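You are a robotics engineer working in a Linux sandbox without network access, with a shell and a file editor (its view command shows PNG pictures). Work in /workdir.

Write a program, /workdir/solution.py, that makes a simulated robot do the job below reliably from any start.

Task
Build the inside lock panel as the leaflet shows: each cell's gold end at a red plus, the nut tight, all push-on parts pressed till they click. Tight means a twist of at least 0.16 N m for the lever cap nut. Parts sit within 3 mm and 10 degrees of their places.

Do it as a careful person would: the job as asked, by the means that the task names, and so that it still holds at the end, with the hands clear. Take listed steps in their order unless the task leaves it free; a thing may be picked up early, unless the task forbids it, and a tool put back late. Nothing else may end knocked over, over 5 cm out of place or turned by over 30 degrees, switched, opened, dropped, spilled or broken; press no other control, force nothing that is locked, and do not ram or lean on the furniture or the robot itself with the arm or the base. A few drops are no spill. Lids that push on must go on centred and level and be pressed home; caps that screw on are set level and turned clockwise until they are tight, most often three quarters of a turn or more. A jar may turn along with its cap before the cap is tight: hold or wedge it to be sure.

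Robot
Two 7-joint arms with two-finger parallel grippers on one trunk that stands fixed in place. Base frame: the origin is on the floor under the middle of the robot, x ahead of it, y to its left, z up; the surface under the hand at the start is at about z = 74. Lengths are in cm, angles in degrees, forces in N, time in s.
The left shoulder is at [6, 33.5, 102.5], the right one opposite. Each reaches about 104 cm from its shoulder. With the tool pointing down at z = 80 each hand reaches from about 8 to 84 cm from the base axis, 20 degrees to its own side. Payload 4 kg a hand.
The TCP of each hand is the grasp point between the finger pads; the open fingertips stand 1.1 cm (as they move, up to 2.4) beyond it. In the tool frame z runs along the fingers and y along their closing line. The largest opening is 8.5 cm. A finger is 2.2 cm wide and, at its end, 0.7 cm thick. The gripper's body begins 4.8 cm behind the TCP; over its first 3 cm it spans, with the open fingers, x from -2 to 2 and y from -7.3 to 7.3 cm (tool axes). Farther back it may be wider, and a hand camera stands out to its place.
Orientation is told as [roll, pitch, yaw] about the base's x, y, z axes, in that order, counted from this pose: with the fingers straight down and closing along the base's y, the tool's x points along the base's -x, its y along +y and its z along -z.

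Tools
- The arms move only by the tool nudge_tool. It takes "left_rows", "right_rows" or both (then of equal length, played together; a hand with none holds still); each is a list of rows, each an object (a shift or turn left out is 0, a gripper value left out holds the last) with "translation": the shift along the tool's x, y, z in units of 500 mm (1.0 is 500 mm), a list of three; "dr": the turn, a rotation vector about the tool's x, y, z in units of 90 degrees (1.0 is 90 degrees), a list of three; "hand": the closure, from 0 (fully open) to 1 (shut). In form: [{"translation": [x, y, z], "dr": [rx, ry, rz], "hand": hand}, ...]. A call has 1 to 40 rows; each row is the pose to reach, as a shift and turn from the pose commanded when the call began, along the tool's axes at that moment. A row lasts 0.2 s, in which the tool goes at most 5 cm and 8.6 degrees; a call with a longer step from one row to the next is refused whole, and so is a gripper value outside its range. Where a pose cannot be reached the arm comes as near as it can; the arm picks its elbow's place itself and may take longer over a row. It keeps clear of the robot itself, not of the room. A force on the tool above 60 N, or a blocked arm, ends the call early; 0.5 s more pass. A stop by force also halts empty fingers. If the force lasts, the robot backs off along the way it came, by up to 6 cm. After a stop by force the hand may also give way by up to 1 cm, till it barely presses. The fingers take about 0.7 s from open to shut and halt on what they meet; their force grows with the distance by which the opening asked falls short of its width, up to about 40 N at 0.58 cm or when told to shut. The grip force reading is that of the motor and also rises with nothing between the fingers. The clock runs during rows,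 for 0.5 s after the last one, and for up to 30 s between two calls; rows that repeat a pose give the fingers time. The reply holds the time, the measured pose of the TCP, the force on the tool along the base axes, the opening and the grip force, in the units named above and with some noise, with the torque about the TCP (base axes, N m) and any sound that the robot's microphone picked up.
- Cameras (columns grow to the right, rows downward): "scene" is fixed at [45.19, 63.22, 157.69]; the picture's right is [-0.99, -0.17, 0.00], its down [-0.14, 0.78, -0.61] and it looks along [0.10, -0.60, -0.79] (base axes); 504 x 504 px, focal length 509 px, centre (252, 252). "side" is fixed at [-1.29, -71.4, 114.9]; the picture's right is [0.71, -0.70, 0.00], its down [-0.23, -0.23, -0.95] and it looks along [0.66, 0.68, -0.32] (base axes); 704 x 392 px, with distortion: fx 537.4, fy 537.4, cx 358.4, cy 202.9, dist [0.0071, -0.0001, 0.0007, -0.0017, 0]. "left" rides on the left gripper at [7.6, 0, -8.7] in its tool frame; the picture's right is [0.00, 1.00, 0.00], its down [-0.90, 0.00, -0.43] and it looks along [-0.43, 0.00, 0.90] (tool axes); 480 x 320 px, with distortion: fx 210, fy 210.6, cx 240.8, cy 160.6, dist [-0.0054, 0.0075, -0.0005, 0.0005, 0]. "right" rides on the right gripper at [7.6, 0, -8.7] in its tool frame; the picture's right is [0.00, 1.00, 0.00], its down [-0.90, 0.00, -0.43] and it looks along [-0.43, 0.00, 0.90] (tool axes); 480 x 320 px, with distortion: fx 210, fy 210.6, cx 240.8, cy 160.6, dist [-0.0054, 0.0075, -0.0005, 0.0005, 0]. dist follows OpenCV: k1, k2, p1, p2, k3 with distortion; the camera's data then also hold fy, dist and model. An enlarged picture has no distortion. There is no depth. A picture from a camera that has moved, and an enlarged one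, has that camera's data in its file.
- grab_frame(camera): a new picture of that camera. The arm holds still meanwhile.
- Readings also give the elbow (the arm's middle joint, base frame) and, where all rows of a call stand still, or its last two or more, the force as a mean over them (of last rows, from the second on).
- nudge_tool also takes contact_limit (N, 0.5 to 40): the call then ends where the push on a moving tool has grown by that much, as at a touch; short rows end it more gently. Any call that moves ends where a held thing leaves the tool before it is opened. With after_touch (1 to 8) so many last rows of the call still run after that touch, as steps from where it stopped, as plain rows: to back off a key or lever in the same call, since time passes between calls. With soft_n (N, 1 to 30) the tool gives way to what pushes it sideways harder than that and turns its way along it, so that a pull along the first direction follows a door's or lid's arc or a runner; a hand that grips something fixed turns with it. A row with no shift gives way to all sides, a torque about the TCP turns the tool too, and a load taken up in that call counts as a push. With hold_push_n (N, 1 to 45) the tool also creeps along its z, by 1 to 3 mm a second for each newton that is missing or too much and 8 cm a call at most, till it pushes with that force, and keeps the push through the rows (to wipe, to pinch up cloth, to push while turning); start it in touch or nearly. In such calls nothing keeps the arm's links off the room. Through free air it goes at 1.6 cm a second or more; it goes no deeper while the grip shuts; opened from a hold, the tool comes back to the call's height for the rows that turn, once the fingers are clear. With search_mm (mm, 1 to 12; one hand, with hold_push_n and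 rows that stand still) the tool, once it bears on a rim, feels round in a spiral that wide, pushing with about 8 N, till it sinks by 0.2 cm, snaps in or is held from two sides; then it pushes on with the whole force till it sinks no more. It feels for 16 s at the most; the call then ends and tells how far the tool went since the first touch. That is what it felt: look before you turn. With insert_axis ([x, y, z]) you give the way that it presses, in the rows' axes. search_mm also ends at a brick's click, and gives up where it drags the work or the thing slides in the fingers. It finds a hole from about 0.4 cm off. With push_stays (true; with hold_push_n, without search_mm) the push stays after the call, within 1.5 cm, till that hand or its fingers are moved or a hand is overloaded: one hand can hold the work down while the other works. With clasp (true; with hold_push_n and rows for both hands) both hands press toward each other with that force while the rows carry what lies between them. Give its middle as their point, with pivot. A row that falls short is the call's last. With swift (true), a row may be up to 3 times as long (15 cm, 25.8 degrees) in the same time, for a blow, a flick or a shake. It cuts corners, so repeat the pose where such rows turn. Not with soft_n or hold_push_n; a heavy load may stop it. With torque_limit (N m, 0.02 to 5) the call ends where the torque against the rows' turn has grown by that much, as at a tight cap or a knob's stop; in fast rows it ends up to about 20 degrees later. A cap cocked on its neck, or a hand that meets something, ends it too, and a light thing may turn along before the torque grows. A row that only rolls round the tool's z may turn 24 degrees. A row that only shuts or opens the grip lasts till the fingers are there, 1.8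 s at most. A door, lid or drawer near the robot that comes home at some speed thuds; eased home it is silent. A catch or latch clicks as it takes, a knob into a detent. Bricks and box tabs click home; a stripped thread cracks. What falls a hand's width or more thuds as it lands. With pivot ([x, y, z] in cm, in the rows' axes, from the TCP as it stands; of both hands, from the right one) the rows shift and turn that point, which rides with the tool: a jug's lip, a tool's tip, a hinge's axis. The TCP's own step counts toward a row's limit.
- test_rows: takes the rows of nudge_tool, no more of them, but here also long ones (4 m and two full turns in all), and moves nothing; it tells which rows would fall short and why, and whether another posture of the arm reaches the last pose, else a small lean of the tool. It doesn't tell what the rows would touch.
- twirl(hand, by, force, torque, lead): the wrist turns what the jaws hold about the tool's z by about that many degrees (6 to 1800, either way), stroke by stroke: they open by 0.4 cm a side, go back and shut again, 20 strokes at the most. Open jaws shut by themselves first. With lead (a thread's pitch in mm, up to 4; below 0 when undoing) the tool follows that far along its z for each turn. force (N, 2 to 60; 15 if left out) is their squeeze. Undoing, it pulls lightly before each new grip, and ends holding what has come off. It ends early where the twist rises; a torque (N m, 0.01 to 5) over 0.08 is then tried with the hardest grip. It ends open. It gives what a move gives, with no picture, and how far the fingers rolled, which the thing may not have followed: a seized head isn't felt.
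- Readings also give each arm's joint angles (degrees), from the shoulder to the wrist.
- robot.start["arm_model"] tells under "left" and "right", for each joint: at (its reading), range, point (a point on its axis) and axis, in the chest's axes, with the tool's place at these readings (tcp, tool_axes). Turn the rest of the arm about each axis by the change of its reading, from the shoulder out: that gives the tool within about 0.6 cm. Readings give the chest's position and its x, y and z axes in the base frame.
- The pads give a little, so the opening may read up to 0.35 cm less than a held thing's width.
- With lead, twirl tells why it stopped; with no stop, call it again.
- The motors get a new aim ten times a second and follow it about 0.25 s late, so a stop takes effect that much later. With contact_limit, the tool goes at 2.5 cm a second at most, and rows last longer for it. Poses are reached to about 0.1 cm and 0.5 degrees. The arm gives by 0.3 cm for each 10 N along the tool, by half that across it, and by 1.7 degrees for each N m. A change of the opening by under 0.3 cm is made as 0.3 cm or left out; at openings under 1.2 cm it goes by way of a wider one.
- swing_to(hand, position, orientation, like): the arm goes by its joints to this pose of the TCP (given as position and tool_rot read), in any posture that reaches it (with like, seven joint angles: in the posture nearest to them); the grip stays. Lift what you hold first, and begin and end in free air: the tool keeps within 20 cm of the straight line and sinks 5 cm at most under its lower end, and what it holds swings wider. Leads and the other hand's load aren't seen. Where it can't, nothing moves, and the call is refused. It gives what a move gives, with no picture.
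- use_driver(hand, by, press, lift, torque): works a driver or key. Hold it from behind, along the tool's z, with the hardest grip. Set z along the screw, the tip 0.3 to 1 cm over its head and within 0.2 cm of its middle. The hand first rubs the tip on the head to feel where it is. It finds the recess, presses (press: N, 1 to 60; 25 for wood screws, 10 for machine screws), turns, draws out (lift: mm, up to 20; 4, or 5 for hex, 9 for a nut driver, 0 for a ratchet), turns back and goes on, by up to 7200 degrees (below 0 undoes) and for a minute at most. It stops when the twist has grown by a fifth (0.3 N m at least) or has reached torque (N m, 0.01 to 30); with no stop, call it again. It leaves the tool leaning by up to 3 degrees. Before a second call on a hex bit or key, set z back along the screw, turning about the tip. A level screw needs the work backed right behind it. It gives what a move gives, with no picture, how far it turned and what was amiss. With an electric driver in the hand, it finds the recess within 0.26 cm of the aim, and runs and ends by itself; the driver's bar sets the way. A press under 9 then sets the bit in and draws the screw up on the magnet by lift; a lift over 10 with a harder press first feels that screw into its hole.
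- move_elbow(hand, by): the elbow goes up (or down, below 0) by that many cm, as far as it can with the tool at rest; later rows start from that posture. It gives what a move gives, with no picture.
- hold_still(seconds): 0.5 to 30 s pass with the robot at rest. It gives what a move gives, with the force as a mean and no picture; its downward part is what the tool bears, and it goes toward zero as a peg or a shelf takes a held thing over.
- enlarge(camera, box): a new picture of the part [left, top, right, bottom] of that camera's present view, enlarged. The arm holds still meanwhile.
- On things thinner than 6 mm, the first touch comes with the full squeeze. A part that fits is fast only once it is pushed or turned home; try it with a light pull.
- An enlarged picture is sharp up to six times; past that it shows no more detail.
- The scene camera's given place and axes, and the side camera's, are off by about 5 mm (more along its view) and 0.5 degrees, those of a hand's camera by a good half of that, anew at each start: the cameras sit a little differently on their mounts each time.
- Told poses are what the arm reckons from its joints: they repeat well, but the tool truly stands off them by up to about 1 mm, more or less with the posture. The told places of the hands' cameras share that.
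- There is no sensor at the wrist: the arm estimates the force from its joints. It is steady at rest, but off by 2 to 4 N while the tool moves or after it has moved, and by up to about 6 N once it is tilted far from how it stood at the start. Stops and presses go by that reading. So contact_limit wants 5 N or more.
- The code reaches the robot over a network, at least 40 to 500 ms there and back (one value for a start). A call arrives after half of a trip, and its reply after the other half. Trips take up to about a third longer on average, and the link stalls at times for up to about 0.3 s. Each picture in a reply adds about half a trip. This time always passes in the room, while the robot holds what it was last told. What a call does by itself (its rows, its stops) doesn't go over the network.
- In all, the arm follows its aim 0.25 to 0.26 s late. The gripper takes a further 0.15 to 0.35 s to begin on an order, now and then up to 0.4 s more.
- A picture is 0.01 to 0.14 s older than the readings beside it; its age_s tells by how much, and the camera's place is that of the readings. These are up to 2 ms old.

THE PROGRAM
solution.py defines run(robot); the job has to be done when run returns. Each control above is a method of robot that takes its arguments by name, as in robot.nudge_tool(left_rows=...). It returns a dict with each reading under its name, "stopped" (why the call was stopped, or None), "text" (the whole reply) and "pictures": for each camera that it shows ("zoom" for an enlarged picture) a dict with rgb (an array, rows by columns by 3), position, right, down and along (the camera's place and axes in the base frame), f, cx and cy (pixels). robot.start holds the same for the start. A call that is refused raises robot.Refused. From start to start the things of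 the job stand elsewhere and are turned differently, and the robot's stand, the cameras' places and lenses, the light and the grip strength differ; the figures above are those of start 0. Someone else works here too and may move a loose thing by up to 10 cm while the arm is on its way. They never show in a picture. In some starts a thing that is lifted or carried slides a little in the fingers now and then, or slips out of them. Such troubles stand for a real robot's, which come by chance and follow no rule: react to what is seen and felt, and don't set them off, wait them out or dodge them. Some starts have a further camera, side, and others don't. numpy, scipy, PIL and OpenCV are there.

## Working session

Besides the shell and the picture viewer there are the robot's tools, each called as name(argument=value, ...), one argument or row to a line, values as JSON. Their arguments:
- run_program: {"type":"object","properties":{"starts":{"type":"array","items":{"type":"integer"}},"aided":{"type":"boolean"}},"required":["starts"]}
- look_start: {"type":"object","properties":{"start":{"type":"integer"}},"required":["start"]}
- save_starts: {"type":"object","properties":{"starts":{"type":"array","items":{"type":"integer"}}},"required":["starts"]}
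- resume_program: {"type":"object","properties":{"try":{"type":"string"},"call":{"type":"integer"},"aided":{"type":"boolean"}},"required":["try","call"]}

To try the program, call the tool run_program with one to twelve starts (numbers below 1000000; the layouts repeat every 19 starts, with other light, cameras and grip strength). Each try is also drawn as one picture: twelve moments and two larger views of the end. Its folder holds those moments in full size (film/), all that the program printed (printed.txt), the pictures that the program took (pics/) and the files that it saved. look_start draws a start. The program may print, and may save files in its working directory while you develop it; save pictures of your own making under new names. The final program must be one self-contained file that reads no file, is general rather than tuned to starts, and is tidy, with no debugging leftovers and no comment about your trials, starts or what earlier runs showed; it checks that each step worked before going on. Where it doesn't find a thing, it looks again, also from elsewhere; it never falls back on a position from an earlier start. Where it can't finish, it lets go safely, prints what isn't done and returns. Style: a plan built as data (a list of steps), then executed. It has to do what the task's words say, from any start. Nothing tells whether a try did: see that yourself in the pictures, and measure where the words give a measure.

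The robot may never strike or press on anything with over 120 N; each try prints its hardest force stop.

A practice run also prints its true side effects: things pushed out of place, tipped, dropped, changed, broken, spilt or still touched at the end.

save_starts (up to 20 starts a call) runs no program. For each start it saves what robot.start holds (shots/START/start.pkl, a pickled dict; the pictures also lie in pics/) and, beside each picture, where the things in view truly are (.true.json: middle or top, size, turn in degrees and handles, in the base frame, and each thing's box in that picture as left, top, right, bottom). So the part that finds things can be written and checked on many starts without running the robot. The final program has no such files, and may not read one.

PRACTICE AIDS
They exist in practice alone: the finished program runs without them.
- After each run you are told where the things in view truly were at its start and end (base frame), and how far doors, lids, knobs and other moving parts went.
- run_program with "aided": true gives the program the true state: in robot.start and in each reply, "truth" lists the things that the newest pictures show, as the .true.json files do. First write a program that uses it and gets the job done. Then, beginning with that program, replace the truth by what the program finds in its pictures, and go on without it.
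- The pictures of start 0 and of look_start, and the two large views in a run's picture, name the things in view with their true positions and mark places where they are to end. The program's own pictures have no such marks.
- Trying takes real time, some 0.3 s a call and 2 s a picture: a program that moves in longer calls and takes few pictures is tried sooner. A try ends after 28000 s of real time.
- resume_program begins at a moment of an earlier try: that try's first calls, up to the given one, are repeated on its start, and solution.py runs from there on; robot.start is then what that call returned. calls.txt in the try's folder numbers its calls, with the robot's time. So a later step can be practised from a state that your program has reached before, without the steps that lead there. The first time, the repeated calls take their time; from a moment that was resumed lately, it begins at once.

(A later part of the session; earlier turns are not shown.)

```bash
cd /workdir && cat src/e_chart.py src/f_route.py
```

```text
# ---------------------------------------------------------------- the table from above

# Log ratios (red to green, blue to green) of each colour, once the table's own colour is divided out.
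HUES = {"green": (-0.7, -0.7), "orange": (0.7, -1.05), "gold": (0.5, -0.95), "brown": (0.65, -0.5),
        "red": (1.2, -0.25), "blue": (-0.35, 0.5)}


def table_colour(rgb):
    """The colour of the light blue table top in a picture."""
    pixels = rgb[::4, ::4].reshape(-1, 3) + 1.0
    red, green, blue = np.log(pixels).T
    plain = (green > np.log(50)) & (blue - green < 0.4) & (blue - green > -0.1) & (green - red < 0.55)
    if plain.sum() < 50:
        return np.median(pixels, axis=0)
    blueness = (blue - red)[plain]
    return np.median(pixels[plain][blueness > np.percentile(blueness, 88) - 0.12], axis=0)


def likeness(colour, relative):
    """How far colours relative to the table's are the named one, from 0 to 1; "other" is all that is not table."""
    red, green, blue = np.moveaxis(np.log((relative + 0.04) / 1.04), -1, 0)
    if colour == "dark":
        return np.clip((-0.15 - blue) / 0.5, 0, 1)
    if colour == "table":
        return 1 - likeness("other", relative)
    if colour == "other":
        off = np.maximum(np.hypot(red - green, blue - green) / 0.2, np.maximum(red / 0.45, -green / 1.1))
        return np.clip(3 * off - 1.3, 0, 1)
    a, b = np.array(HUES[colour]) / np.dot(HUES[colour], HUES[colour])
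    along, across = a * (red - green) + b * (blue - green), a * (blue - green) - b * (red - green)
    return np.clip((along - 1.5 * np.abs(across) - 0.2) / 0.3, 0, 1)


def colours_agree(kind, T, view):
    """The least share of any colour's probes that show it."""
    shares = [1.0]
    for colour, points in kind.probes.items():
        points = apply(T, points)
        points = points[view.shows(points)]
        if len(points):
            seen = view.colours(view.project(points)[None]) / table_colour(view.rgb)
            shares.append(likeness(colour, seen).mean())
    return min(shares)


def measure(kind, T, view, span=0.8):
    """The pose of a thing that lies near T, and how well the picture confirms it."""
    middle = apply(T, kind.shape.middle)
    yaws = np.arange(-4, 5) * 10 / kind.shape.size if kind.period else [0]
    T = search(kind.shape, [about(middle, turn(Z, yaw)) @ T for yaw in yaws], view, span)[0]
    T = refine(kind.shape, T, [view], (0.3, 0.3, 0, 0, 0, 4 if kind.period else 0))
    return T, agreement(kind.shape, T, [view]) * (colours_agree(kind, T, view) > 0.3)


def recognise(kind, view, spot):
    """The best pose for a thing of this kind near a spot on the table, and how well the picture confirms it."""
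    guesses = search(kind.shape, [shift(*spot) @ T for T in kind.ways_to_lie()], view, 2.0)
    return max((measure(kind, T, view) for T in guesses[:6]), key=lambda result: result[1])


def triangulate(kind, T, views):
    """From two views, the pose of a thing that may lie on or against another, and how well they confirm it."""
    middle = apply(T, kind.shape.middle)
    options = []
    for guess in (T, about(middle, turn(Z, 180)) @ T):
        seeds = [measure(kind, guess, view)[0] for view in views]
        if colours_agree(kind, seeds[0], views[0]) > 0.3:
            spin = 4 if kind.period else 0
            level = refine(kind.shape, seeds[0], views, (0.3, 0.3, 0, 0, 0, spin), seeds=seeds)
            frame = shift(*middle) @ turn(Z, heading(guess[:3, 0]))
            free = refine(kind.shape, seeds[0], views, (0.5, 0.5, 0.6, 0, 8 * (kind is CELL), spin), frame, seeds)
            lifted = apply(free, kind.shape.middle)[2] - middle[2] > 0.17
            options.append(free if lifted and agreement(kind.shape, free, views) > kind.sure else level)
    T = max(options or [T], key=lambda P: (confirmed(kind.shape, P, views) - 0.5).sum())
    return T, min(measure(kind, T, view)[1] for view in views)


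def disc(radius):
    return cv2.getStructuringElement(cv2.MORPH_ELLIPSE, (2 * round(radius) + 1,) * 2)


class Chart:
    """A plan view round a frame on the table, in colours relative to the table's own."""

    def __init__(self, frame, half_size, scale):
        self.frame, self.scale = frame, scale
        self.half = np.array(half_size) * scale
        self.x, self.y = np.meshgrid(np.arange(-self.half[0], self.half[0] + 1) / scale,
                                     np.arange(self.half[1], -self.half[1] - 1, -1) / scale)
        self.colour = np.ones(self.x.shape + (3,), np.float32)
        self.slant = np.full(self.x.shape, np.inf)

    def view(self):
        x, y, z = self.frame[:3, :3].T
        return View(dict(position=self.frame[:3, 3] + 1000 * z, right=x, down=-y, along=-z, f=1000 * self.scale,
                         cx=self.half[0] + 0.5, cy=self.half[1] + 0.5, rgb=160 * np.minimum(self.colour, 2)), np.eye(4))

    def pixels(self, points):
        return self.half + apply(inverse(self.frame), points)[..., :2] * (self.scale, -self.scale)

    def at(self, values, points):
        col, row = np.clip(np.round(self.pixels(points)).astype(int), 0, 2 * self.half).T
        return values[row, col]

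    def near(self, point, radius):
        x, y, _ = apply(inverse(self.frame), point)
        return np.hypot(self.x - x, self.y - y) < radius

    def footprint(self, shape, T, margin):
        mask = np.zeros(self.x.shape, np.uint8)
        for solid in shape.solids or shape.marks:
            cv2.fillConvexPoly(mask, cv2.convexHull(np.round(self.pixels(apply(T, solid))).astype(np.int32)), 1)
        return cv2.dilate(mask, disc(margin * self.scale)) > 0

    def add(self, view, fresh=False):
        """Draw in what this view shows more from above than earlier ones; a fresh one prevails anyhow."""
        points = apply(self.frame, np.stack([self.x, self.y, np.full_like(self.x, 0.7)], -1))
        slant = np.linalg.norm((points - view.eye)[..., :2], axis=-1) / (view.eye[2] - points[..., 2])
        use = (slant < np.maximum(self.slant, 0.6 * fresh)) & (slant < 1.3)
        use[use] = view.shows(points[use])
        colours = view.colours(view.project(points)) / table_colour(view.rgb)
        bare = (use & (likeness("other", colours) < 1)).astype(np.float32)[..., None]
        shade, share = (cv2.blur(v, (8 * self.scale + 1,) * 2) + 0.03 for v in (colours * bare, bare.repeat(3, 2)))
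        self.colour[use], self.slant[use] = (colours * share / shade)[use], slant[use]

    def candidates(self, kind, allowed):
        """Poses in which a thing of this kind may lie, with their scores, best first."""
        view = self.view()
        edges = [cv2.GaussianBlur(m, (0, 0), 0.8) for m in edge_maps(view, 1)]
        clues = {colour: cv2.blur(likeness(colour, self.colour).astype(np.float32), (3, 3)) for colour in kind.probes}
        poses = [self.frame @ T for T in kind.ways_to_lie()]
        best, which = np.zeros(self.x.shape, np.float32), np.zeros(self.x.shape, int)
        for i, T in enumerate(poses):
            _, uv, normals = edges_of(kind.shape, T, view)
            score = slid_sum([edges[b] for b in direction_bins(normals)], uv, self.half) / len(uv)
            for colour, points in kind.probes.items():
                score *= 0.1 + slid_sum([clues[colour]] * len(points), view.project(apply(T, points)), self.half) / len(points)
            which[score > best] = i
            best = np.maximum(best, score)
        best *= allowed
        found = []
        while len(found) < 6 and best.max() > 0:
            spot = np.unravel_index(best.argmax(), best.shape)
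            T = shift(*self.frame[:3, :3] @ (self.x[spot], self.y[spot], 0.0)) @ poses[which[spot]]
            found.append((float(best[spot]), T))
            best[self.near(T[:3, 3], 1.3)] = 0
        return found


class Table(Chart):
    """The chart round the panel, and how high things stand on it."""

    def __init__(self, panel):
        super().__init__(shift(*panel[:3, 3]), (32, 66), 8)
        self.level = panel[2, 3]
        self.fixed = np.zeros(self.x.shape, np.float32)
        for low, high in PANEL_BLOCKS:
            self.fixed[self.footprint(Shape([lattice(low, high, 50)]), panel, 0)] = high[2]
        self.open = self.fixed == 0
        self.raise_walls(0.0)

    def raise_walls(self, tall):
        self.heights = np.maximum(self.fixed, tall)
        self.headroom = cv2.dilate(np.maximum(self.heights, LOOSE_HEIGHT), disc(2 * self.scale)) + 1.5

    def things(self):
        return likeness("other", self.colour) > 0.5

    def find_borders(self):
        """Tell the wide stretches that are not table: the floor in front, and the tall things at the back."""
        things = (self.things() & (self.fixed == 0)).astype(np.uint8)
        wide = cv2.morphologyEx(cv2.morphologyEx(things, cv2.MORPH_CLOSE, disc(3)), cv2.MORPH_OPEN, disc(4.5 * self.scale))
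        self.open = (wide == 0) & (self.fixed == 0) & (np.abs(self.y) < 63) & (self.x < 28)
        wide |= cv2.dilate(wide, disc(2 * self.scale)) & things
        back = cv2.dilate(wide * ((self.x > 12) & (np.abs(self.y) < 62)) | (self.x > 28), disc(0.6 * self.scale))
        self.raise_walls(np.minimum(3.0 * cv2.distanceTransform(back, cv2.DIST_L2, 5) / self.scale, 27))

    def erase(self, kind, T):
        self.colour[self.footprint(kind.shape, T, 0.5)] = 1.0

    def clears(self, points, poses):
        """Whether these points of a hand pass well over everything in each of the poses."""
        points = np.vstack([apply(T, points) for T in poses])
        return bool(np.all(points[:, 2] - self.level > self.at(self.headroom, points)))

    def room(self, bare):
        return cv2.distanceTransform(bare.astype(np.uint8), cv2.DIST_L2, 5) / self.scale

    def free_spots(self, radius):
        """A few places near the panel with this much bare table round them."""
        room = self.room(self.open & ~self.things())
        worth = np.where(room > radius, 4 * np.minimum(room, radius + 5) - np.hypot(self.x + 8, self.y), -np.inf)
        spots = []
        while len(spots) < 7 and worth.max() > -np.inf:
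            spot = np.unravel_index(worth.argmax(), worth.shape)
            spots.append(self.frame @ shift(self.x[spot], self.y[spot]))
            worth[self.near(spots[-1][:3, 3], 9)] = -np.inf
        return spots


# ---------------------------------------------------------------- choosing holds

STOP_COST = 2.0


@dataclass(eq=False)
class Hold:
    """A way to hold a part: the tool's pose in the part's frame, the width between the fingers, and whether it fits so."""
    tool: np.ndarray
    width: float
    fits: bool

    def __post_init__(self):
        self.tool = self.tool @ DOWN @ shift(z=-tip_length(self.width))
        self.opening = min(self.width + 1.1, FULL_OPENING)
        self.points = np.vstack([hand_points(self.opening), lattice((-1.1, 0, 0), (1.1, 0, tip_length(self.width)), 3)])


@dataclass(eq=False)
class Load:
    """A part in a hand, with its pose in the tool frame."""
    kind: Kind
    hold: Hold
    pose: np.ndarray


def holds_of(kind):
    width, tips, across = kind.grip
    holds = [Hold(shift(z=tips) @ turn(Z, across + flip), width, True) for flip in (0, 180)]
    # Tilted fingers reach farther, and can stand a part up. They take a low part by their lower corner.
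    tilts, corner = ((0, 15, 35, 55), 0.0) if len(kind.rests) > 1 else ((0, 15, 25, 35), 0.7)
    for rest, sides in kind.rests:
        for (across, width), flip, tilt in itertools.product(sides, (0, 180), np.union1d(tilts, np.negative(tilts))):
            tips = shift(z=0.2 + (1.1 - corner) * abs(math.sin(math.radians(tilt))))
            tool = tips @ turn(Z, across + flip) @ turn(Y, tilt) @ shift(x=-corner * np.sign(tilt))
            holds.append(Hold(inverse(rest) @ tool, width, False))
    return holds


class Route:
    """Chooses the arm and the hold for a part, and where to set it down if no hold takes it straight to its seat."""

    def __init__(self, table, arms, kind, T, failed):
        self.table, self.kind, self.start, self.failed = table, kind, T, failed
        self.options = list(itertools.product(arms, holds_of(kind)))
        others = table.things() & table.open & ~table.footprint(kind.shape, T, 0.45)
        self.crowding = np.clip(1 - table.room(~others) / 0.8, 0, 1)

    def reach_cost(self, arm, T):
        tilt = angle(T[:3, 2], -Z)
        ease = min(arm.ease(T), arm.ease(shift(z=8) @ T)) if tilt < 62 else 0
        if ease <= 0:
            return np.inf
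        tries = sum(a is arm and distance(T, P) < 12 and turn_between(T, P) < 20 for a, P in self.failed)
        return 2 * (1 - ease) ** 2 + tilt / 50 + abs(arm.posture(T)[1][6]) / 600 + 1.5 * tries

    def cost(self, arm, hold, T):
        cost = self.reach_cost(arm, T @ hold.tool)
        if cost == np.inf:
            return cost
        points = apply(T @ hold.tool, hold.points)
        height = points[:, 2] - self.table.level
        depth = (self.table.at(self.table.heights, points) - height).max()
        if height.min() < -0.05 or depth > 1.5:
            return np.inf
        crowding = self.table.at(self.crowding, points[height < LOOSE_HEIGHT])
        return cost + 10 * max(depth, 0) + 3 * crowding.max(initial=0) + 0.02 * crowding.sum()

    def costs(self, T):
        """For each option, its least cost with the part lying at T, and the twin of T that has it."""
        twins = self.kind.twins(T)
        table = np.array([[self.cost(arm, hold, P) for P in twins] for arm, hold in self.options])
        return table.min(1), [twins[i] for i in table.argmin(1)]

    def first_leg(self, seat):
        """The arm, the hold, the part's pose for that hold, and where to set it down (None for the seat)."""
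        here, twins = self.costs(self.start)
        final = np.array([self.reach_cost(arm, seat @ hold.tool) if hold.fits else np.inf for arm, hold in self.options])
        value, targets = final, [None] * len(final)
        if (here + final).min() > here.min() + STOP_COST:
            spots = self.table.free_spots(self.kind.shape.size / 2 + 2)
            stops = [self.costs(spot @ T) for spot in spots for T in self.kind.ways_to_lie(30)]
            there = np.array([costs for costs, _ in stops]).reshape(-1, len(final))
            for _ in range(3 * bool(stops)):
                via = there + (there + value).min(1, keepdims=True) + STOP_COST
                value = np.minimum(final, via.min(0))
                targets = [None if final[i] <= value[i] else stops[k][1][i] for i, k in enumerate(via.argmin(0))]
        best = int((here + value).argmin())
        if here[best] + value[best] == np.inf:
            raise Trouble(f"no hand can take the {self.kind.name} where it lies")
        return *self.options[best], twins[best], targets[best]

    def way_down(self, arm, hold):
        """The best pose in which to leave the held part on the table."""
        poses = [spot @ T for spot in self.table.free_spots(self.kind.shape.size / 2 + 3) for T in self.kind.ways_to_lie(30)]
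        costs = [self.cost(arm, hold, T) for T in poses]
        if min(costs, default=np.inf) == np.inf:
            raise Trouble(f"there is no room to put the {self.kind.name} down")
        return poses[int(np.argmin(costs))]
```

```bash
cd /workdir && cat src/g_work.py
```

```text
# ---------------------------------------------------------------- moving about and finding things

class Bench:
    """The arms, and what they have seen of the table."""

    def __init__(self, robot):
        self.link = Link(robot)
        self.arms = [Arm(self.link, "right"), Arm(self.link, "left")]
        self.panel = self.shell = shift(54, 0, TABLE_HEIGHT)
        self.table = Table(self.panel)
        self.polarity, self.aim = [], None

    def travel(self, arm, goal):
        """Go to the goal by the lowest way that clears everything, with the other arm out of the way."""
        self.aim = arm, goal
        for other in self.arms:
            if other is not arm and distance(other.pose, other.rest) > 2:
                self.cross(other, other.rest)
        self.cross(arm, goal)

    def cross(self, arm, goal):
        points = hand_points(arm.opening)
        if arm.load:
            points = np.vstack([points, apply(arm.load.pose, lattice(*arm.load.kind.shape.box, 2))])
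        for height in self.table.level + np.arange(6, 40, 2):
            start, end = arm.raised(arm.pose, height), arm.raised(goal, height)
            if self.table.clears(points, arm.arc(start, end)):
                break
        stopped = distance(arm.pose, start) > 0.1 and arm.move(start, 2.5)
        stopped = stopped or arm.swing(end)
        stopped = stopped or distance(end, goal) > 0.1 and arm.move(goal, 2.0, contact_limit=12)
        if stopped:
            raise Trouble(f"the {arm.name} hand was stopped on its way: {stopped}")

    def nearer_arm(self, point):
        return self.arms[bool(point[1] > self.panel[1, 3])]

    def hover(self, arm, target, span, yaws=None, lean=(0.0, 0.0, 0.0)):
        """Bring the arm's camera `span` from the target; False if no pose for that is free and within reach."""
        if yaws is None:
            yaws = sorted(range(0, 360, 30), key=lambda yaw: abs(wrap(yaw - arm.yaw)))
        for T in arm.viewpoints(target, span, yaws, lean):
            if self.table.clears(hand_points(arm.opening), [T]):
                self.travel(arm, T)
                return True
        return False

    def read_polarity(self, panel, view):
        """On which side of each slot its red plus is."""
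        chart = Chart(panel @ shift(y=np.mean(SLOTS), z=SIGN_Z - 0.7), (3, 5), 12)
        chart.add(view)
        _, _, sizes, middles = cv2.connectedComponentsWithStats((likeness("red", chart.colour) > 0.5).astype(np.uint8))
        signs = [(row, col) for (col, row), size in zip(middles[1:], sizes[1:, 4]) if size > 0.2 * chart.scale ** 2]
        return [1 if col > chart.half[0] else -1 for _, col in sorted(signs, reverse=True)]

    def find_panel(self):
        """Find the board, and by the plus signs which end has the cell bay."""
        chart = Chart(self.panel, (32, 40), 4)
        for arm in self.arms:
            for y in (-18, 2):
                if self.hover(arm, apply(self.panel, (0, arm.side * y, 0)), 44, [arm.side * 90]):
                    chart.add(arm.picture([30, 0, 450, 280]))
            for _, board in chart.candidates(BOARD, chart.slant < np.inf)[:1]:
                for panel in sorted(BOARD.twins(board), key=lambda T: -T[1, 1]):
                    self.table = Table(panel)
                    bay = apply(panel, (0, BAY, 3))
                    if self.hover(arm, bay, 24, [arm.side * yaw for yaw in (90, 75, 105)]):
                        self.polarity = self.read_polarity(panel, arm.look(bay, 7))
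                        if len(self.polarity) == len(SLOTS):
                            self.panel = panel
                            return
        raise Trouble("the panel was not found")

    def calibrate(self, arm):
        """Look at the panel from several sides; gives its pose as this arm has it, and sets the camera's mount."""
        shape, views = panel_shape(self.polarity), []
        for y, yaw, lean in ((-9, 90, 0), (9, 90, 22), (9, 180, 0), (-9, 180, -22), (-9, 270, 0), (9, 270, 22)):
            target = apply(self.panel, (0, y, 3))
            yaws = [arm.side * (yaw + k) for k in (0, -15, 15)]
            if self.hover(arm, target, 24, yaws, np.cross(Z, arm.outward(target)) * lean * arm.side):
                views.append(arm.look(apply(self.panel, rectangle(4, 7, 3, y=y)), 0.2))
        while len(views) >= 3:
            panel, mount = calibrate(shape, self.panel, views)
            shares = [agreement(shape, view.pose @ inverse(view.told @ mount) @ panel, [view]) for view in views]
            if min(shares) > 0.25:
                arm.mount = mount
                return panel
            views.pop(int(np.argmin(shares)))
        raise Trouble(f"the {arm.name} camera did not see the panel well enough")

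    def survey(self, arm):
        """Chart this arm's half of the table."""
        for x, y in ((-11, 50), (-11, 30), (-11, 10), (11, 10), (11, 30), (11, 50)):
            if self.hover(arm, apply(self.table.frame, (x, arm.side * y, 0)), 38, [arm.side * 90]):
                self.table.add(arm.picture([100, 0, 380, 187]), fresh=True)

    def prepare(self):
        right, left = self.arms
        for arm in self.arms:
            arm.move(arm.raised(arm.pose, TABLE_HEIGHT + 30))
        self.find_panel()
        self.panel = self.shell = self.calibrate(right)
        self.table = Table(self.panel)
        self.survey(right)
        left.offset = (self.panel - self.calibrate(left))[:3, 3]
        self.survey(left)
        self.table.find_borders()

    def look_round(self, point):
        """Chart anew what lies round this point."""
        spot = np.array([point[0], point[1], self.table.level])
        for arm in sorted(self.arms, key=lambda arm: arm is not self.nearer_arm(spot)):
            if self.hover(arm, spot, 34):
                self.table.add(arm.look(spot, 16), fresh=True)
                return

    def examine(self, kind, spot):
        """The pose of a part of this kind at the spot, from two close views, or None."""
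        arm = self.nearer_arm(spot)
        if not self.hover(arm, spot, 24):
            return None
        margin = kind.shape.size / 2 + 3.5
        first = arm.look(spot, margin)
        self.table.add(first, fresh=True)
        T, share = recognise(kind, first, spot)
        if share < kind.sure:
            return None
        across = turn(Z, heading(T[:3, 0]) + 90)[:3, 0]
        asides = [shift(*step) @ arm.pose for step in (9 * across, -9 * across, 8 * X, -8 * X, 8 * Y, -8 * Y)]
        aside = next((P for P in asides if arm.ease(P) > 0 and self.table.clears(hand_points(arm.opening), [P])), None)
        if aside is None or arm.move(aside):
            return T
        T, share = triangulate(kind, T, [first, arm.look(apply(T, kind.shape.middle), margin)])
        return T if share > 0.8 * kind.sure else None

    def find(self, kind):
        """The pose of a loose part of this kind."""
        for surveys_left in (2, 1, 0):
            allowed = self.table.open.copy()
            for _ in range(4):
                for _, T in self.table.candidates(kind, allowed)[:1]:
                    spot = np.array([*apply(T, kind.shape.middle)[:2], self.table.level])
                    T = self.examine(kind, spot)
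                    if T is not None:
                        return T
                    allowed &= ~self.table.near(spot, 1.5)
                    self.look_round(spot)
            for arm in self.arms if surveys_left else ():
                self.survey(arm)
        raise Trouble(f"the {kind.name} was not found")


# ---------------------------------------------------------------- handling parts

NUT_TORQUE = 0.3


class Builder(Bench):
    def __init__(self, robot):
        super().__init__(robot)
        self.fitted, self.busy = [], None

    def confirm(self, arm, kind, T):
        """The pose of the part under the hand, which must still be there."""
        T, share = measure(kind, T, arm.look(apply(T, kind.shape.corners), 1.2))
        if share < 0.75 * kind.sure:
            raise Trouble(f"the {kind.name} is not where it was seen")
        return T

    def pick(self, arm, hold, kind, T):
        arm.grip(hold.opening)
        self.travel(arm, shift(z=7) @ T @ hold.tool)
        T = self.confirm(arm, kind, T)
        arm.settle(shift(z=LOOSE_HEIGHT) @ T @ hold.tool)
        arm.move(T @ hold.tool, 0.4, contact_limit=7)
        T = self.confirm(arm, kind, T)
        if distance(arm.pose, T @ hold.tool) > 0.35:
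            raise Trouble(f"the fingers did not get round the {kind.name}")
        arm.grip(0)
        if abs(arm.opening - hold.width) > 0.25:
            raise Trouble(f"the fingers did not close on the {kind.name}")
        seen, meant = inverse(arm.pose) @ T, inverse(hold.tool)
        x, _, z = apply(seen, kind.shape.middle) - apply(meant, kind.shape.middle)
        arm.load = Load(kind, hold, shift(x, 0, z) @ meant)
        self.table.erase(kind, T)
        arm.move(shift(z=3) @ arm.pose, 1.0)
        self.inspect(arm)

    def inspect(self, arm):
        """Measure how the part sits in the fingers."""
        load = arm.load
        kind, T = load.kind, arm.pose @ load.pose
        if abs(arm.opening - load.hold.width) > 0.3:
            raise Trouble(f"the {kind.name} has slipped from the fingers")
        view = arm.look(apply(T, kind.shape.corners), 0.8)
        pads = arm.pose @ shift(z=tip_length(arm.opening) - 0.4)
        seeds = search(kind.shape, [T], view, 0.5, pads[:3, :2].T)
        T = refine(kind.shape, T, [view], (0.3, 0.3, 0.05, 0.5, 2, 3 if kind.period else 0), pads, seeds)
        if agreement(kind.shape, T, [view]) < 0.7 * kind.sure:
            raise Trouble(f"the {kind.name} has shifted in the fingers")
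        load.pose = inverse(arm.pose) @ T

    def release(self, arm, room):
        arm.grip(arm.load.hold.width + room)
        arm.load = None

    def set_down(self, arm, T):
        """Put the part down in this pose on the table; gives the pose that it is left in."""
        self.travel(arm, shift(z=3) @ T @ inverse(arm.load.pose))
        self.inspect(arm)
        goal = T @ inverse(arm.load.pose)
        arm.settle(shift(z=0.8) @ goal)
        arm.move(shift(z=-0.05) @ goal, 0.12, contact_limit=6)
        self.release(arm, 1.1)
        arm.move(shift(z=5) @ arm.pose, 1.0)
        return T

    def align(self, arm, step):
        """Measure the shell by the marks round a seat, as it has some play on its board."""
        marks = panel_shape(self.polarity).marks + [BAY_LEDGE]
        marks += [apply(done.seat, mark) for done in self.fitted for mark in done.kind.shape.marks]
        x, y, _ = step.seat[:3, 3]
        view = arm.look(apply(self.shell, rectangle(3, 9.5, 3.5, x, y)), 0.3)
        view.blockers += [(self.shell @ done.seat, *np.subtract(done.kind.shape.box, 0.05 * Z)) for done in self.fitted]
        view.blockers.append((arm.pose @ arm.load.pose, *np.add(step.kind.shape.box, [[-0.1], [0.1]])))
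        self.shell = refine(Shape(marks=marks), self.shell, [view], (0.1, 0.1, 0, 0, 0, 0.15), self.shell @ shift(x, y))

    def insert(self, arm, step):
        """Lower the part onto its seat; gives the seat's pose."""
        seat = self.panel @ step.seat
        self.travel(arm, shift(z=step.clear + 2.5) @ seat @ inverse(arm.load.pose))
        for attempt in range(3):
            self.inspect(arm)
            self.align(arm, step)
            seat = self.shell @ step.seat
            goal = seat @ inverse(arm.load.pose)
            arm.move(shift(z=step.clear) @ goal, 0.8, contact_limit=8)
            if arm.pose[2, 3] - goal[2, 3] < step.clear + 0.3:
                arm.settle(shift(z=step.clear) @ goal)
                arm.move(shift(z=step.rides - 0.1) @ goal, 0.15, contact_limit=6)
            if arm.pose[2, 3] - goal[2, 3] > step.rides + 0.25 or (step.finish == "screw" and attempt):
                arm.push(10, search_mm=3)
            on = arm.pose[2, 3] - goal[2, 3] < step.rides + 0.25 or self.link.clicked
            if on and (step.finish != "screw" or self.start_thread(arm)):
                return seat
            arm.move(shift(z=step.clear + 2.5) @ goal, 0.8)
        raise Trouble(f"the {step.kind.name} does not go onto its seat")

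    def start_thread(self, arm):
        """Give the nut a first turn; tells whether it then holds against a light pull, and undoes the turn if not."""
        def spin(degrees):
            arm.move(about((arm.pose @ arm.load.pose)[:3, 3], turn(Z, degrees)) @ arm.pose)

        arm.push(5)
        spin(-50)
        for _ in range(6):
            arm.move(shift(z=0.13) @ arm.pose)
            if arm.reading("force")[2] < -4.5:
                arm.push(3)
                return True
        arm.push(3)
        spin(70)
        return False

    def touch(self, arm, step, seat):
        """Set the shut fingertips on the part; gives the pose that they have when it is home."""
        top = apply(seat, (0, 0, step.kind.shape.box[1][2]))
        home = tool_pose(top + tip_length(0) * Z, arm.yaw)
        arm.move(shift(z=step.rides + 1.2) @ home, 0.8)
        arm.grip(0)
        arm.settle(shift(z=step.rides + 0.8) @ home)
        arm.move(shift(z=-0.4) @ home, 0.15, contact_limit=6)
        return home

    def press(self, arm, step, seat):
        """Press the part home with the fingertips."""
        home = self.touch(arm, step, seat)
        for force in (20, 32, 45):
            arm.move(shift(z=-0.35) @ home, 0.1, contact_limit=20)
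            arm.push(force)
            height = arm.pose[2, 3] - home[2, 3]
            if self.link.clicked or (step.finish == "push" and force > 20 and height < 0.1):
                break
        arm.move(shift(z=4) @ arm.pose, 1.0)
        if abs(height) > 0.25 or (step.finish == "click" and not self.link.clicked):
            raise Trouble(f"the {step.kind.name} did not go home")

    def screw(self, arm, step, seat):
        """Turn the nut on till a second try at the full twist hardly moves it, and feel that it is down."""
        self.release(arm, step.room)
        for _ in range(7):
            arm.move(tool_pose(apply(seat, (0, 0, 0.55 + tip_length(NUT.grip[0]))), arm.yaw), 0.2, contact_limit=8)
            reply = self.link.call("twirl", hand=arm.name, by=900, force=20, lead=1.0, torque=NUT_TORQUE)
            tight = "torque asked" in (reply["stopped"] or "") and abs(reply["fingers rolled"]) < 25
            if tight or arm.opening < NUT.grip[0] - 0.5:
                break
        home = self.touch(arm, step, seat)
        height = arm.pose[2, 3] - home[2, 3]
        arm.move(shift(z=4) @ arm.pose, 1.0)
        if not tight or abs(height) > 0.3:
            raise Trouble("the nut did not come tight")

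    def fetch(self, step, failed):
        """Get the part into a hand that can fit it; gives that arm."""
        kind = step.kind
        T = self.find(kind)
        for _ in range(5):
            arm, hold, T, stop = Route(self.table, self.arms, kind, T, failed).first_leg(self.panel @ step.seat)
            self.busy = arm
            self.pick(arm, hold, kind, T)
            if stop is None:
                return arm
            T = self.set_down(arm, stop)
        raise Trouble(f"no way was found to take the {kind.name} to its seat")

    def finish(self, arm, step, seat):
        if step.finish == "screw":
            return self.screw(arm, step, seat)
        if step.finish != "push":
            arm.push(12 if step.finish == "click" else 8)
        self.release(arm, step.room)
        if step.finish == "lay":
            arm.move(shift(z=5) @ arm.pose, 1.0)
        else:
            self.press(arm, step, seat)

    def recover(self, failed):
        """Put down what is still held, get clear, and look at the place where things went wrong."""
        arm = self.busy
        if arm is None:
            return
        if arm.load and arm.opening > 0.3:
            kind, hold = arm.load.kind, arm.load.hold
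            goal = Route(self.table, [arm], kind, arm.pose @ arm.load.pose, failed).way_down(arm, hold) @ hold.tool
            self.travel(arm, shift(z=4) @ goal)
            arm.move(shift(z=-0.1) @ goal, 0.2, contact_limit=6)
        arm.load = None
        arm.grip(min(arm.opening + 1.0, FULL_OPENING))
        place = arm.pose[:3, 3]
        arm.move(arm.raised(arm.pose, place[2] + 5), 1.0)
        self.look_round(place)

    def fit(self, step):
        failed = []
        for _ in range(5):
            self.busy = None
            try:
                arm = self.fetch(step, failed)
                self.link.clicked = False
                self.finish(arm, step, self.insert(arm, step))
                self.fitted.append(step)
                return
            except Trouble as trouble:
                print(trouble)
                if self.busy is None:
                    raise
                failed.append(self.aim)
                self.recover(failed)
        raise Trouble(f"the {step.kind.name} could not be fitted")

    def withdraw(self):
        """Put down whatever is still held, and take both hands away."""
        for arm in sorted(self.arms, key=lambda arm: arm is not self.busy):
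            try:
                if arm.load:
                    self.recover([self.aim])
                self.cross(arm, arm.rest)
            except Trouble as trouble:
                print(f"The {arm.name} hand stays where it is, as {trouble}.")
```

```bash
cd /workdir && cat src/h_plan.py debug.py mk.sh dev.py col0.py
```

```text
# ---------------------------------------------------------------- the plan

@dataclass(eq=False)
class Step:
    """Fitting one part.

    seat: where it ends, in the panel's frame.
    clear: the height over the seat down to which it touches nothing.
    rides: the height over the seat at which it first comes to rest.
    finish: "lay" it on, "push" it home, press it till it gives a "click", or "screw" it tight.
    room: by how much the fingers may open there.
    """
    kind: Kind
    seat: np.ndarray
    clear: float
    rides: float
    finish: str
    room: float = 1.0


def make_plan(polarity):
    """The leaflet's steps in their order."""
    cells = [Step(CELL, shift(0, y, 2.58) @ turn(Z, 90 - 90 * side), 1.7, 0.95, "push", 0.4) for y, side in zip(SLOTS, polarity)]
    return [
        Step(MODULE, shift(0, SOCKET, 1.33), 1.5, 0.5, "click", 0.6),
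        *cells,
        Step(COVER, shift(0, BAY, 3.2), 1.3, 0.15, "click"),
        Step(LARGE_RING, shift(0, SPINDLE, 3.5), 1.6, 0.0, "lay"),
        Step(MEDIUM_RING, shift(0, BLADE, 3.5), 1.8, 0.0, "lay"),
        Step(SMALL_RING, shift(0, PIN, 3.5), 1.8, 0.0, "lay"),
        Step(LENS, shift(0, LAMP, 3.5), 1.1, 0.1, "click"),
        Step(BUTTON, shift(0, PIN, 4.3), 1.2, 0.1, "click"),
        Step(TURN_PIECE, shift(0, BLADE, 4.3), 1.2, 0.15, "click"),
        Step(LEVER, shift(0, SPINDLE, 4.3), 4.2, 0.05, "lay"),
        Step(NUT, shift(0, SPINDLE, 6.7), 1.9, 0.62, "screw"),
    ]


def run(robot):
    builder = Builder(robot)
    try:
        builder.prepare()
        for step in make_plan(builder.polarity):
            builder.fit(step)
    except Trouble as trouble:
        left = make_plan(builder.polarity or [1] * len(SLOTS))[len(builder.fitted):]
        print(f"Stopped, as {trouble}. Not fitted: {', '.join(step.kind.name for step in left)}.")
    builder.withdraw()


# ================= development wrapper (not part of the final program)
import pickle, time, traceback
np.set_printoptions(precision=2, suppress=True, linewidth=200)
def v6(T): return np.r_[T[:3,3],rotvec(T)]
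class D:
    f=None; link=None; views=[]; depth=0; b=None; tag=''; truth={}
def log(*a):
    if D.f is None: D.f=open('log.txt','w')
    print(f"{D.link.readings.get('time_s',0) if D.link else 0:7.1f}",'  '*D.depth+' '.join(str(x) for x in a),file=D.f,flush=True)
_call=Link.call
def call(self,control,**a):
    D.link=self; self.n=getattr(self,'n',0)+1
    try: r=_call(self,control,**a)
    except Trouble as t: log('REFUSED',control,t); raise
    extra=[l.split(': the force on the tool changed')[0][:260] for l in r['text'].splitlines() if not l.startswith(('time_s','left_','right_','chest','stops so far')) and 'joints allow' not in l]
    opts={k:v for k,v in a.items() if not k.endswith('_rows') and k not in('like','position','orientation','hand','camera','box')}
    name=a.get('hand') or ('left' if 'left_rows' in a else 'right')
    if control in('nudge_tool','twirl','swing_to') and (extra or opts or D.tag=='start_thread'):
        p=np.array(r[name+'_position'])
        if D.b: p=p+[x for x in D.b.arms if x.name==name][0].offset-D.b.panel[:3,3]-Z*tip_length(r[name+'_grip_width'])
        log(f'#{self.n}',control[:5],name[0],opts,'tip',p,'F',r[name+'_force'],'w',r[name+'_grip_width'],extra or '')
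    for t in r.get('truth',[]): D.truth[t['name'] if t['name']!='battery cell' else (t['name'],*np.round(t['centre']))]=t
    return r
Link.call=call
_picture=Arm.picture
def picture(self,box):
    v=_picture(self,box)
    v.rec=dict(tag=D.tag,n=self.link.n,arm=self.name,told=v.told,f=v.f,centre=v.centre,rgb=v.rgb.astype(np.uint8),tool=self.pose,opening=self.opening,mount=self.mount,truth=self.link.readings.get('truth'))
    D.views.append(v.rec); D.view=v; return v
Arm.picture=picture
def wrapm(cls,name,after=None,before=None):
    f=getattr(cls,name)
    def g(self,*a,**k):
        old=D.tag; D.tag=name; t=time.process_time()
        if isinstance(self,Bench): D.b=self
        pre=before(self,*a) if before else None
        D.depth+=1
        try: r=f(self,*a,**k)
        except Trouble as e: D.depth-=1; log(name,'TROUBLE',e); D.tag=old; raise
        D.depth-=1; D.tag=old
        if after: after(self,r,pre,*a)
        return r
    setattr(cls,name,g)
def rel(T): return (inverse(D.b.panel)@T)
def note(kind,T,view=None):
    view=view or D.view; view.rec.update(kind=kind.name,P=T); return round(agreement(kind.shape,T,[view]),2)
_recognise,_triangulate=recognise,triangulate
def recognise(kind,view,spot,*a):
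    T,s=_recognise(kind,view,spot,*a); note(kind,T,view); log('recognise',kind.name,f'#{view.rec["n"]}',v6(rel(T)),round(s,2)); return T,s
def triangulate(kind,T,views):
    T,s=_triangulate(kind,T,views); note(kind,T,views[1]); log('triangulate',v6(rel(T)),round(s,2)); return T,s
_measure=measure
def measure(kind,T,view,*a,**k):
    P,s=_measure(kind,T,view,*a,**k)
    if D.tag=='confirm': note(kind,P,view); log('confirm',f'#{view.rec["n"]}',(P-T)[:3,3],round(s,2))
    return P,s
_refine=refine
def refine(shape,T,views,spread,frame=None,seeds=None):
    P=_refine(shape,T,views,spread,frame,seeds)
    if D.tag=='inspect':
        kind=[a.load.kind for a in D.b.arms if a.load][0]; free=_refine(shape,P,views,(.3,.3,.5,.5,4,spread[5]),frame)
        log('inspect',f'#{views[0].rec["n"]}',v6(inverse(frame)@P@inverse(T)@frame),'free',v6(inverse(frame)@free@inverse(T)@frame)[[0,2,4]],'ag',note(kind,P,views[0]),'y',round(apply(inverse(frame)@P,shape.middle)[1],2))
    if D.tag=='align':
        log('align',f'#{views[0].rec["n"]}',v6(inverse(D.b.panel@inverse(T)@frame)@P@inverse(T)@frame)[[0,1,5]],'n',len(confirmed(shape,P,views)),'ag',round(agreement(shape,P,views),2)); views[0].rec.update(panel=P,blockers=views[0].blockers,marks=shape.marks)
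    return P
wrapm(Bench,'find_panel',lambda s,r,p:log('panel',v6(s.panel),s.polarity))
wrapm(Bench,'calibrate',lambda s,r,p,a:log('calibrated',a.name,v6(r),v6(a.mount)))
for n in('survey','look_round','examine'): wrapm(Bench,n)
wrapm(Bench,'find',before=lambda s,k,*a:log('FIND',k.name,f'#{s.link.n}'))
wrapm(Route,'first_leg',lambda s,r,p,*a:log('route',r[0].name,'w',r[1].width,'fits',r[1].fits,'tilt',round(angle((r[2]@r[1].tool)[:3,2],-Z)),'cost',round(s.cost(r[0],r[1],r[2]),2),'stop',None if r[3] is None else v6(rel(r[3])),'cpu',round(time.process_time()-p,1)),lambda *a:time.process_time())
wrapm(Builder,'pick',lambda s,r,p,a,*x:log('picked w',a.opening),lambda s,*a:log('PICK',f'#{s.link.n}'))
for n in('confirm','inspect','align'): wrapm(Builder,n)
for n in('set_down','insert','press','screw','recover','start_thread'): wrapm(Builder,n,before=lambda s,*a,n=n:log(n.upper(),f'#{s.link.n}'))
wrapm(Builder,'fit',lambda s,r,p,st:log('DONE',st.kind.name))
_run=run
def run(robot):
    try: _run(robot)
    except Exception: log(traceback.format_exc()); print(traceback.format_exc()[-120:])
    finally: pickle.dump(dict(views=D.views,panel=D.b.panel,polarity=D.b.polarity,chart=(np.minimum(D.b.table.colour,2)*120).astype(np.uint8)),open('data.pkl','wb')); log('cpu',time.process_time())
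cd /workdir; cat src/[a-z]_*.py $1 > solution.py
import pickle,glob,os,time,sys
for _f in sorted(glob.glob('/workdir/src/[a-z]_*.py')): exec(compile(open(_f).read(),_f,'exec'))
def mkview(d,mount=np.eye(4)):
    t=d['told']; pic=dict(position=t[:3,3],right=t[:3,0],down=t[:3,1],along=t[:3,2],f=d['f'],cx=d['centre'][0]+.5,cy=d['centre'][1]+.5,rgb=d['rgb'])
    v=View(pic,mount,[(d['tool'],*b) for b in finger_boxes(d['opening'])]); v.d=d; return v
def load(p): return pickle.load(open(p,'rb'))
def grid(ims,cols,out='view/m.png',sc=1.0):
    h=max(m.shape[0] for m in ims); w=max(m.shape[1] for m in ims); rows=(len(ims)+cols-1)//cols
    W=np.zeros((rows*h,cols*w,3),np.uint8)
    for i,m in enumerate(ims): W[(i//cols)*h:(i//cols)*h+m.shape[0],(i%cols)*w:(i%cols)*w+m.shape[1]]=m if m.ndim==3 else m[...,None]
    cv2.imwrite(out,cv2.resize(W,None,fx=sc,fy=sc,interpolation=cv2.INTER_AREA) if sc!=1 else W)
def bgr(v): return np.ascontiguousarray(v.rgb.astype(np.uint8)[:,:,::-1])
def label(im,t): cv2.putText(im,str(t),(3,14),0,0.5,(0,255,255),1,cv2.LINE_AA); return im
def draw(view,shape,T,im=None):
    im=bgr(view) if im is None else im
    p,f,n,w,o=match_edges(shape,T,view,3.0); uv=view.project(apply(T,p))
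    for q,ww,oo in zip(uv,w,o): cv2.circle(im,tuple(np.round(q*8).astype(int)),7,(0,255,0) if ww>.2 and abs(oo)<1.5 else (0,0,255),-1,cv2.LINE_AA,3)
    return im
exec(open('dev.py').read()); exec(open('harness.py').read().split('class H')[0])
import json
def truths(s):
    T={}
    for f in glob.glob(f'shots/{s}/pics/*.true.json')+glob.glob(f'shots/{s}/*.true.json'):
        j=json.load(open(f)); j=j if isinstance(j,list) else j.get('things',j)
        for t in j:
            if t['name'] in NAMES: T[t['name'],tuple(t['centre'])]=t
    return list(T.values())
def chart(d):
    tab=Table(d['panel']); first=min(v['n'] for v in d['views'] if v['tag']=='examine')
    for v in d['views']:
        if v['tag']=='survey' and v['n']<first: tab.add(mkview(v,v['mount']),fresh=True)
    tab.find_borders(); return tab
RUNS={int(r.split('start')[1]):r for r in sorted(glob.glob('runs/01[89]_*')+glob.glob('runs/025_*'))}
if __name__=='__main__':
  for s,run in sorted(RUNS.items()):
    d=load(run+'/data.pkl'); tab=chart(d); out=[]
    L=np.log((tab.colour+.04)/1.04); ch=np.hypot(L[...,0]-L[...,1],L[...,2]-L[...,1]); bare=tab.room(tab.open&~tab.things())>3
    for t in truths(s):
        k=NAMES[t['name']]
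        if k in(LARGE_RING,SMALL_RING,NUT):
            p=apply(truth_pose(t),k.probes['other']); out.append(f"{k.name[:5]} {np.median(tab.at(ch,p)):.2f} {np.median(tab.at(L[...,1],p)):+.2f}")
    tc={a:np.array([np.log(table_colour(v['rgb'].astype(np.float32))) for v in d['views'] if v['arm']==a and v['tag'] in('survey','examine','confirm')]) for a in('left','right')}
    print(s,out,'bare99',np.percentile(ch[bare],[99,99.9]),*[f"{a[0]} b-r {np.percentile(c[:,2]-c[:,0],[0,50,100])} g {np.exp(np.percentile(c[:,1],[0,50,100])).round()}" for a,c in tc.items()])
```

```bash
cd /workdir && grep -n "FIND lever cap" runs/025_start12/log.txt | head -2; awk '/FIND lever cap/{f=1} f' runs/025_start12/log.txt | cut -c1-230 | head -50; echo; awk '/FIND lever cap/{f=1} f' runs/025_start13/log.txt | cut -c1-200 | grep -A16 INSERT | head -40
```

```text
366: 1324.3   FIND lever cap nut #716
 1324.3   FIND lever cap nut #716
 1336.6       recognise lever cap nut #720 [-5.73 36.5  -0.02 -0.03  0.   -0.14] 0.77
 1338.8       triangulate [-5.75 36.46 -0.02 -0.03  0.   -0.14] 0.74
 1338.8   route left w 2.6 fits True tilt 0 cost 0.01 stop None cpu 0.2
 1338.8   PICK #722
 1345.2       confirm #725 [ 0.03 -0.03  0.  ] 0.73
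 1351.6     #729 nudge l {'contact_limit': 7} tip [-5.81 36.39  0.43] F [-0.1, -0.8, -1.2] w 3.67 
 1351.6       confirm #730 [-0.03  0.02  0.  ] 0.78
 1355.2       inspect #733 [ 0.04 -0.06  0.02 -0.06 -0.1   0.  ] free [-0.09  0.18 -1.49] ag 0.84 y -0.06
 1355.2   picked w 2.57
 1355.2   INSERT #733
 1360.4       inspect #736 [-0.22 -0.02 -0.    0.09 -0.13 -0.  ] free [-0.26  0.04 -0.4 ] ag 0.84 y -0.08
 1360.4       align #737 [ 0.08 -0.1   0.12] n 103 ag 0.83
 1363.2     #738 nudge l {'contact_limit': 8} tip [0.1  0.92 8.98] F [0.0, -0.6, 0.0] w 2.57 
 1369.4     #742 nudge l {'contact_limit': 6} tip [-0.11  0.94  7.8 ] F [-1.1, -0.6, -0.5] w 2.51 ['stopped in row 10 (left hand)']
 1369.4     START_THREAD #742
 1371.3       #743 nudge l {'hold_push_n': 5} tip [0.01 0.94 7.69] F [-1.5, 0.6, 4.8] w 2.51 
 1373.9       #744 nudge l {} tip [-0.1   1.    7.69] F [-0.3, 0.2, 3.8] w 2.51 
 1375.0       #745 nudge l {} tip [-0.1   1.    7.69] F [0.3, -0.1, 2.6] w 2.51 
 1376.2       #746 nudge l {} tip [-0.11  1.01  7.69] F [1.0, -0.7, 2.1] w 2.51 
 1377.3       #747 nudge l {} tip [-0.1   1.01  7.7 ] F [0.7, -0.4, -0.1] w 2.51 
 1378.5       #748 nudge l {} tip [-0.1   0.99  7.77] F [0.5, -0.2, -0.9] w 2.51 
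 1379.6       #749 nudge l {} tip [-0.11  1.    7.92] F [0.5, -0.3, -1.7] w 2.51 
 1380.8       #750 nudge l {} tip [-0.12  1.03  8.05] F [0.1, -0.1, -1.6] w 2.51 
 1382.7       #751 nudge l {'hold_push_n': 3} tip [-0.1   1.    7.67] F [-0.4, 1.0, 2.6] w 2.51 
 1385.7       #752 nudge l {} tip [0.08 0.93 7.67] F [-1.1, -0.9, 4.1] w 2.51 
 1387.6       inspect #754 [-0.24 -0.    0.02  0.08 -0.38 -0.  ] free [-0.39  0.2  -1.9 ] ag 0.86 y -0.08
 1387.6       align #755 [ 0.05 -0.06  0.12] n 100 ag 0.18
 1391.0     #756 nudge l {'contact_limit': 8} tip [-0.04  0.67  9.11] F [-0.2, -0.8, -8.1] w 2.51 
 1396.5     #760 nudge l {'contact_limit': 6} tip [-0.    0.73  8.64] F [-0.5, -1.8, -5.3] w 2.51 ['stopped in row 7 (left hand)']
 1402.7     #761 nudge l {'hold_push_n': 10, 'search_mm': 3} tip [-0.12  0.31  8.61] F [-0.5, -1.1, -1.4] w 2.51 ['the left tool went since the first touch: [-0.13, -0.42, 0.0]']
 1404.4       inspect #763 [ 0.04  0.06  0.02  0.04 -0.22 -0.  ] free [-0.07  0.15 -1.67] ag 0.87 y -0.02
 1404.4       align #764 [ 0.05 -0.04  0.12] n 102 ag 0.13
 1407.0     #765 nudge l {'contact_limit': 8} tip [-0.05  0.84  9.04] F [-1.1, -0.9, -8.7] w 2.51 
 1412.5     #769 nudge l {'contact_limit': 6} tip [0.08 0.78 8.63] F [0.0, -1.8, -5.4] w 2.51 ['stopped in row 7 (left hand)']
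 1418.5     #770 nudge l {'hold_push_n': 10, 'search_mm': 3} tip [-0.1  -0.    8.61] F [-0.1, -3.3, -2.5] w 2.51 ['the left tool went since the first touch: [-0.19, -0.78, 0.0]']
 1420.2   insert TROUBLE the lever cap nut does not go onto its seat
 1420.2   RECOVER #771
 1423.6     #773 nudge l {'contact_limit': 12} tip [-13.51  -9.57   6.82] F [-0.7, -0.1, -4.0] w 2.51 ['stopped in row 2 (left hand)']
 1423.6   recover TROUBLE the left hand was stopped on its way: stopped in row 2 (left hand): the force on the tool changed by as much as was asked; the commanded pose now lies on the row's line, as far along as the tool got
 1423.6 fit TROUBLE the left hand was stopped on its way: stopped in row 2 (left hand): the force on the tool changed by as much as was asked; the commanded pose now lies on the row's line, as far along as the tool got
 1423.6 RECOVER #773
 1427.6   #775 nudge l {'contact_limit': 12} tip [-13.13   7.67   6.55] F [-0.4, -1.6, -8.1] w 2.48 ['stopped in row 2 (left hand)']
 1427.6 recover TROUBLE the left hand was stopped on its way: stopped in row 2 (left hand): the force on the tool changed by as much as was asked; the commanded pose now lies on the row's line, as far along as the tool got
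 1428.7 cpu 54.544704855

 1428.7   INSERT #868
 1433.6       inspect #871 [ 0.04 -0.05  0.02 -0.37  0.58  0.  ] free [-0.03  0.11  0.19] ag 0.88 y -0.04
 1433.6       align #872 [ 0.12 -0.1  -0.12] n 76 ag 0.7
 1435.6     #873 nudge r {'contact_limit': 8} tip [0.16 1.1  8.89] F [-1.6, 0.7, 2.1] w 2.56 
 1439.3     #875 nudge r {'contact_limit': 6} tip [0.07 1.13 7.57] F [-3.7, -2.3, 4.4] w 2.52 
 1439.3     START_THREAD #875
 1441.1       #876 nudge r {'hold_push_n': 5} tip [0.07 1.13 7.57] F [-1.8, -1.9, 5.9] w 2.52 
 1443.5       #877 nudge r {} tip [0.05 1.13 7.55] F [-1.3, -0.7, 5.9] w 2.52 
 1444.5       #878 nudge r {} tip [0.07 1.12 7.56] F [-1.8, 0.3, 2.8] w 2.52 
 1445.5       #879 nudge r {} tip [0.08 1.12 7.56] F [0.3, 0.2, -0.2] w 2.52 
 1446.4       #880 nudge r {} tip [0.07 1.12 7.57] F [0.3, -0.1, -2.8] w 2.52 
 1447.4       #881 nudge r {} tip [0.11 1.11 7.72] F [-1.5, -0.6, -4.8] w 2.52 
 1449.2       #882 nudge r {'hold_push_n': 3} tip [0.18 1.11 7.55] F [-3.7, -2.1, 4.0] w 2.52 
 1449.2   SCREW #882
 1451.7     #884 nudge r {'contact_limit': 8} tip [0.09 1.12 7.34] F [-2.3, -0.1, 2.0] w 3.64 
 1514.5     #885 twirl r {'by': 900, 'force': 20, 'lead': 1.0, 'torque': 0.3} tip [0.12 1.2  7.11] F [-3.2, -2.5, 2.0] w 3.8 ['fingers rolled: 900.0', 'strokes: 6']
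 1515.7     #886 nudge r {'contact_limit': 8} tip [0.11 1.08 7.33] F [-0.9, -0.3, 2.2] w 3.8 
```

```bash
cd /workdir && for r in runs/025_start*; do echo $r; grep -A12 "START_THREAD" $r/log.txt | grep -E "nudge" | sed -E 's/.*tip \[[^]]* ([0-9.]+) *\] F \[.*, (-?[0-9.]+)\].*/\1:\2/' | tr '\n' ' '; echo; done; echo; echo "free-air z force after downward moves (contact_limit 8):"; cat runs/025_*/log.txt | grep "{'contact_limit': 8}" | grep -v stopped | sed -E 's/.*F \[.*, (-?[0-9.]+)\].*/\1/' | sort -n | awk '{a[NR]=$1} END{print a[1],a[int(NR*.02)+1],a[int(NR*.1)],a[int(NR/2)],a[int(NR*.9)],a[NR],NR}'
```

```text
runs/025_start11
7.76:5.8 7.72:5.1 7.72:3.8 7.72:3.4 7.72:1.7 7.75:-3.1 7.82:-6.6 7.75:3.4 6.91:2.8 7.32:0.4 
runs/025_start12
7.69:4.8 7.69:3.8 7.69:2.6 7.69:2.1 7.7:-0.1 7.77:-0.9 7.92:-1.7 8.05:-1.6 7.67:2.6 7.67:4.1 
runs/025_start13
7.57:5.9 7.55:5.9 7.56:2.8 7.56:-0.2 7.57:-2.8 7.72:-4.8 7.55:4.0 7.34:2.0 7.33:2.2 
runs/025_start14
7.6:5.1 7.59:5.2 7.59:3.9 7.59:2.3 7.59:-0.7 7.6:-2.4 7.61:-7.4 7.6:3.1 6.86:-1.7 7.38:-1.9 
runs/025_start15
7.76:4.7 7.76:3.5 7.76:1.5 7.93:0.2 8.03:-0.7 8.12:-0.4 8.31:1.7 8.38:1.8 8.14:0.7 8.19:1.5 7.64:5.5 7.63:3.0 7.63:0.9 7.64:-0.4 7.64:-1.9 7.65:-4.4 7.65:-5.7 7.63:2.1 7.35:1.4 7.35:0.4 
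runs/025_start16

runs/025_start17
7.62:4.5 7.6:4.5 7.6:3.1 7.6:1.8 7.61:-2.2 7.63:-6.6 7.61:3.5 7.31:0.0 7.36:-1.1 
runs/025_start18

runs/025_start6
7.6:5.8 7.59:4.2 7.59:1.6 7.6:0.6 7.6:-2.1 7.6:-7.0 7.6:3.1 6.87:0.6 7.36:-1.5 
runs/025_start7

runs/025_start9
7.86:5.2 7.86:4.5 7.86:2.8 7.86:-3.6 7.91:-6.8 7.85:2.8 7.36:1.2 7.34:2.0 7.32:1.4 

free-air z force after downward moves (contact_limit 8):
-8.7 -2.1 -1.1 0.7 2.2 3.7 162
```

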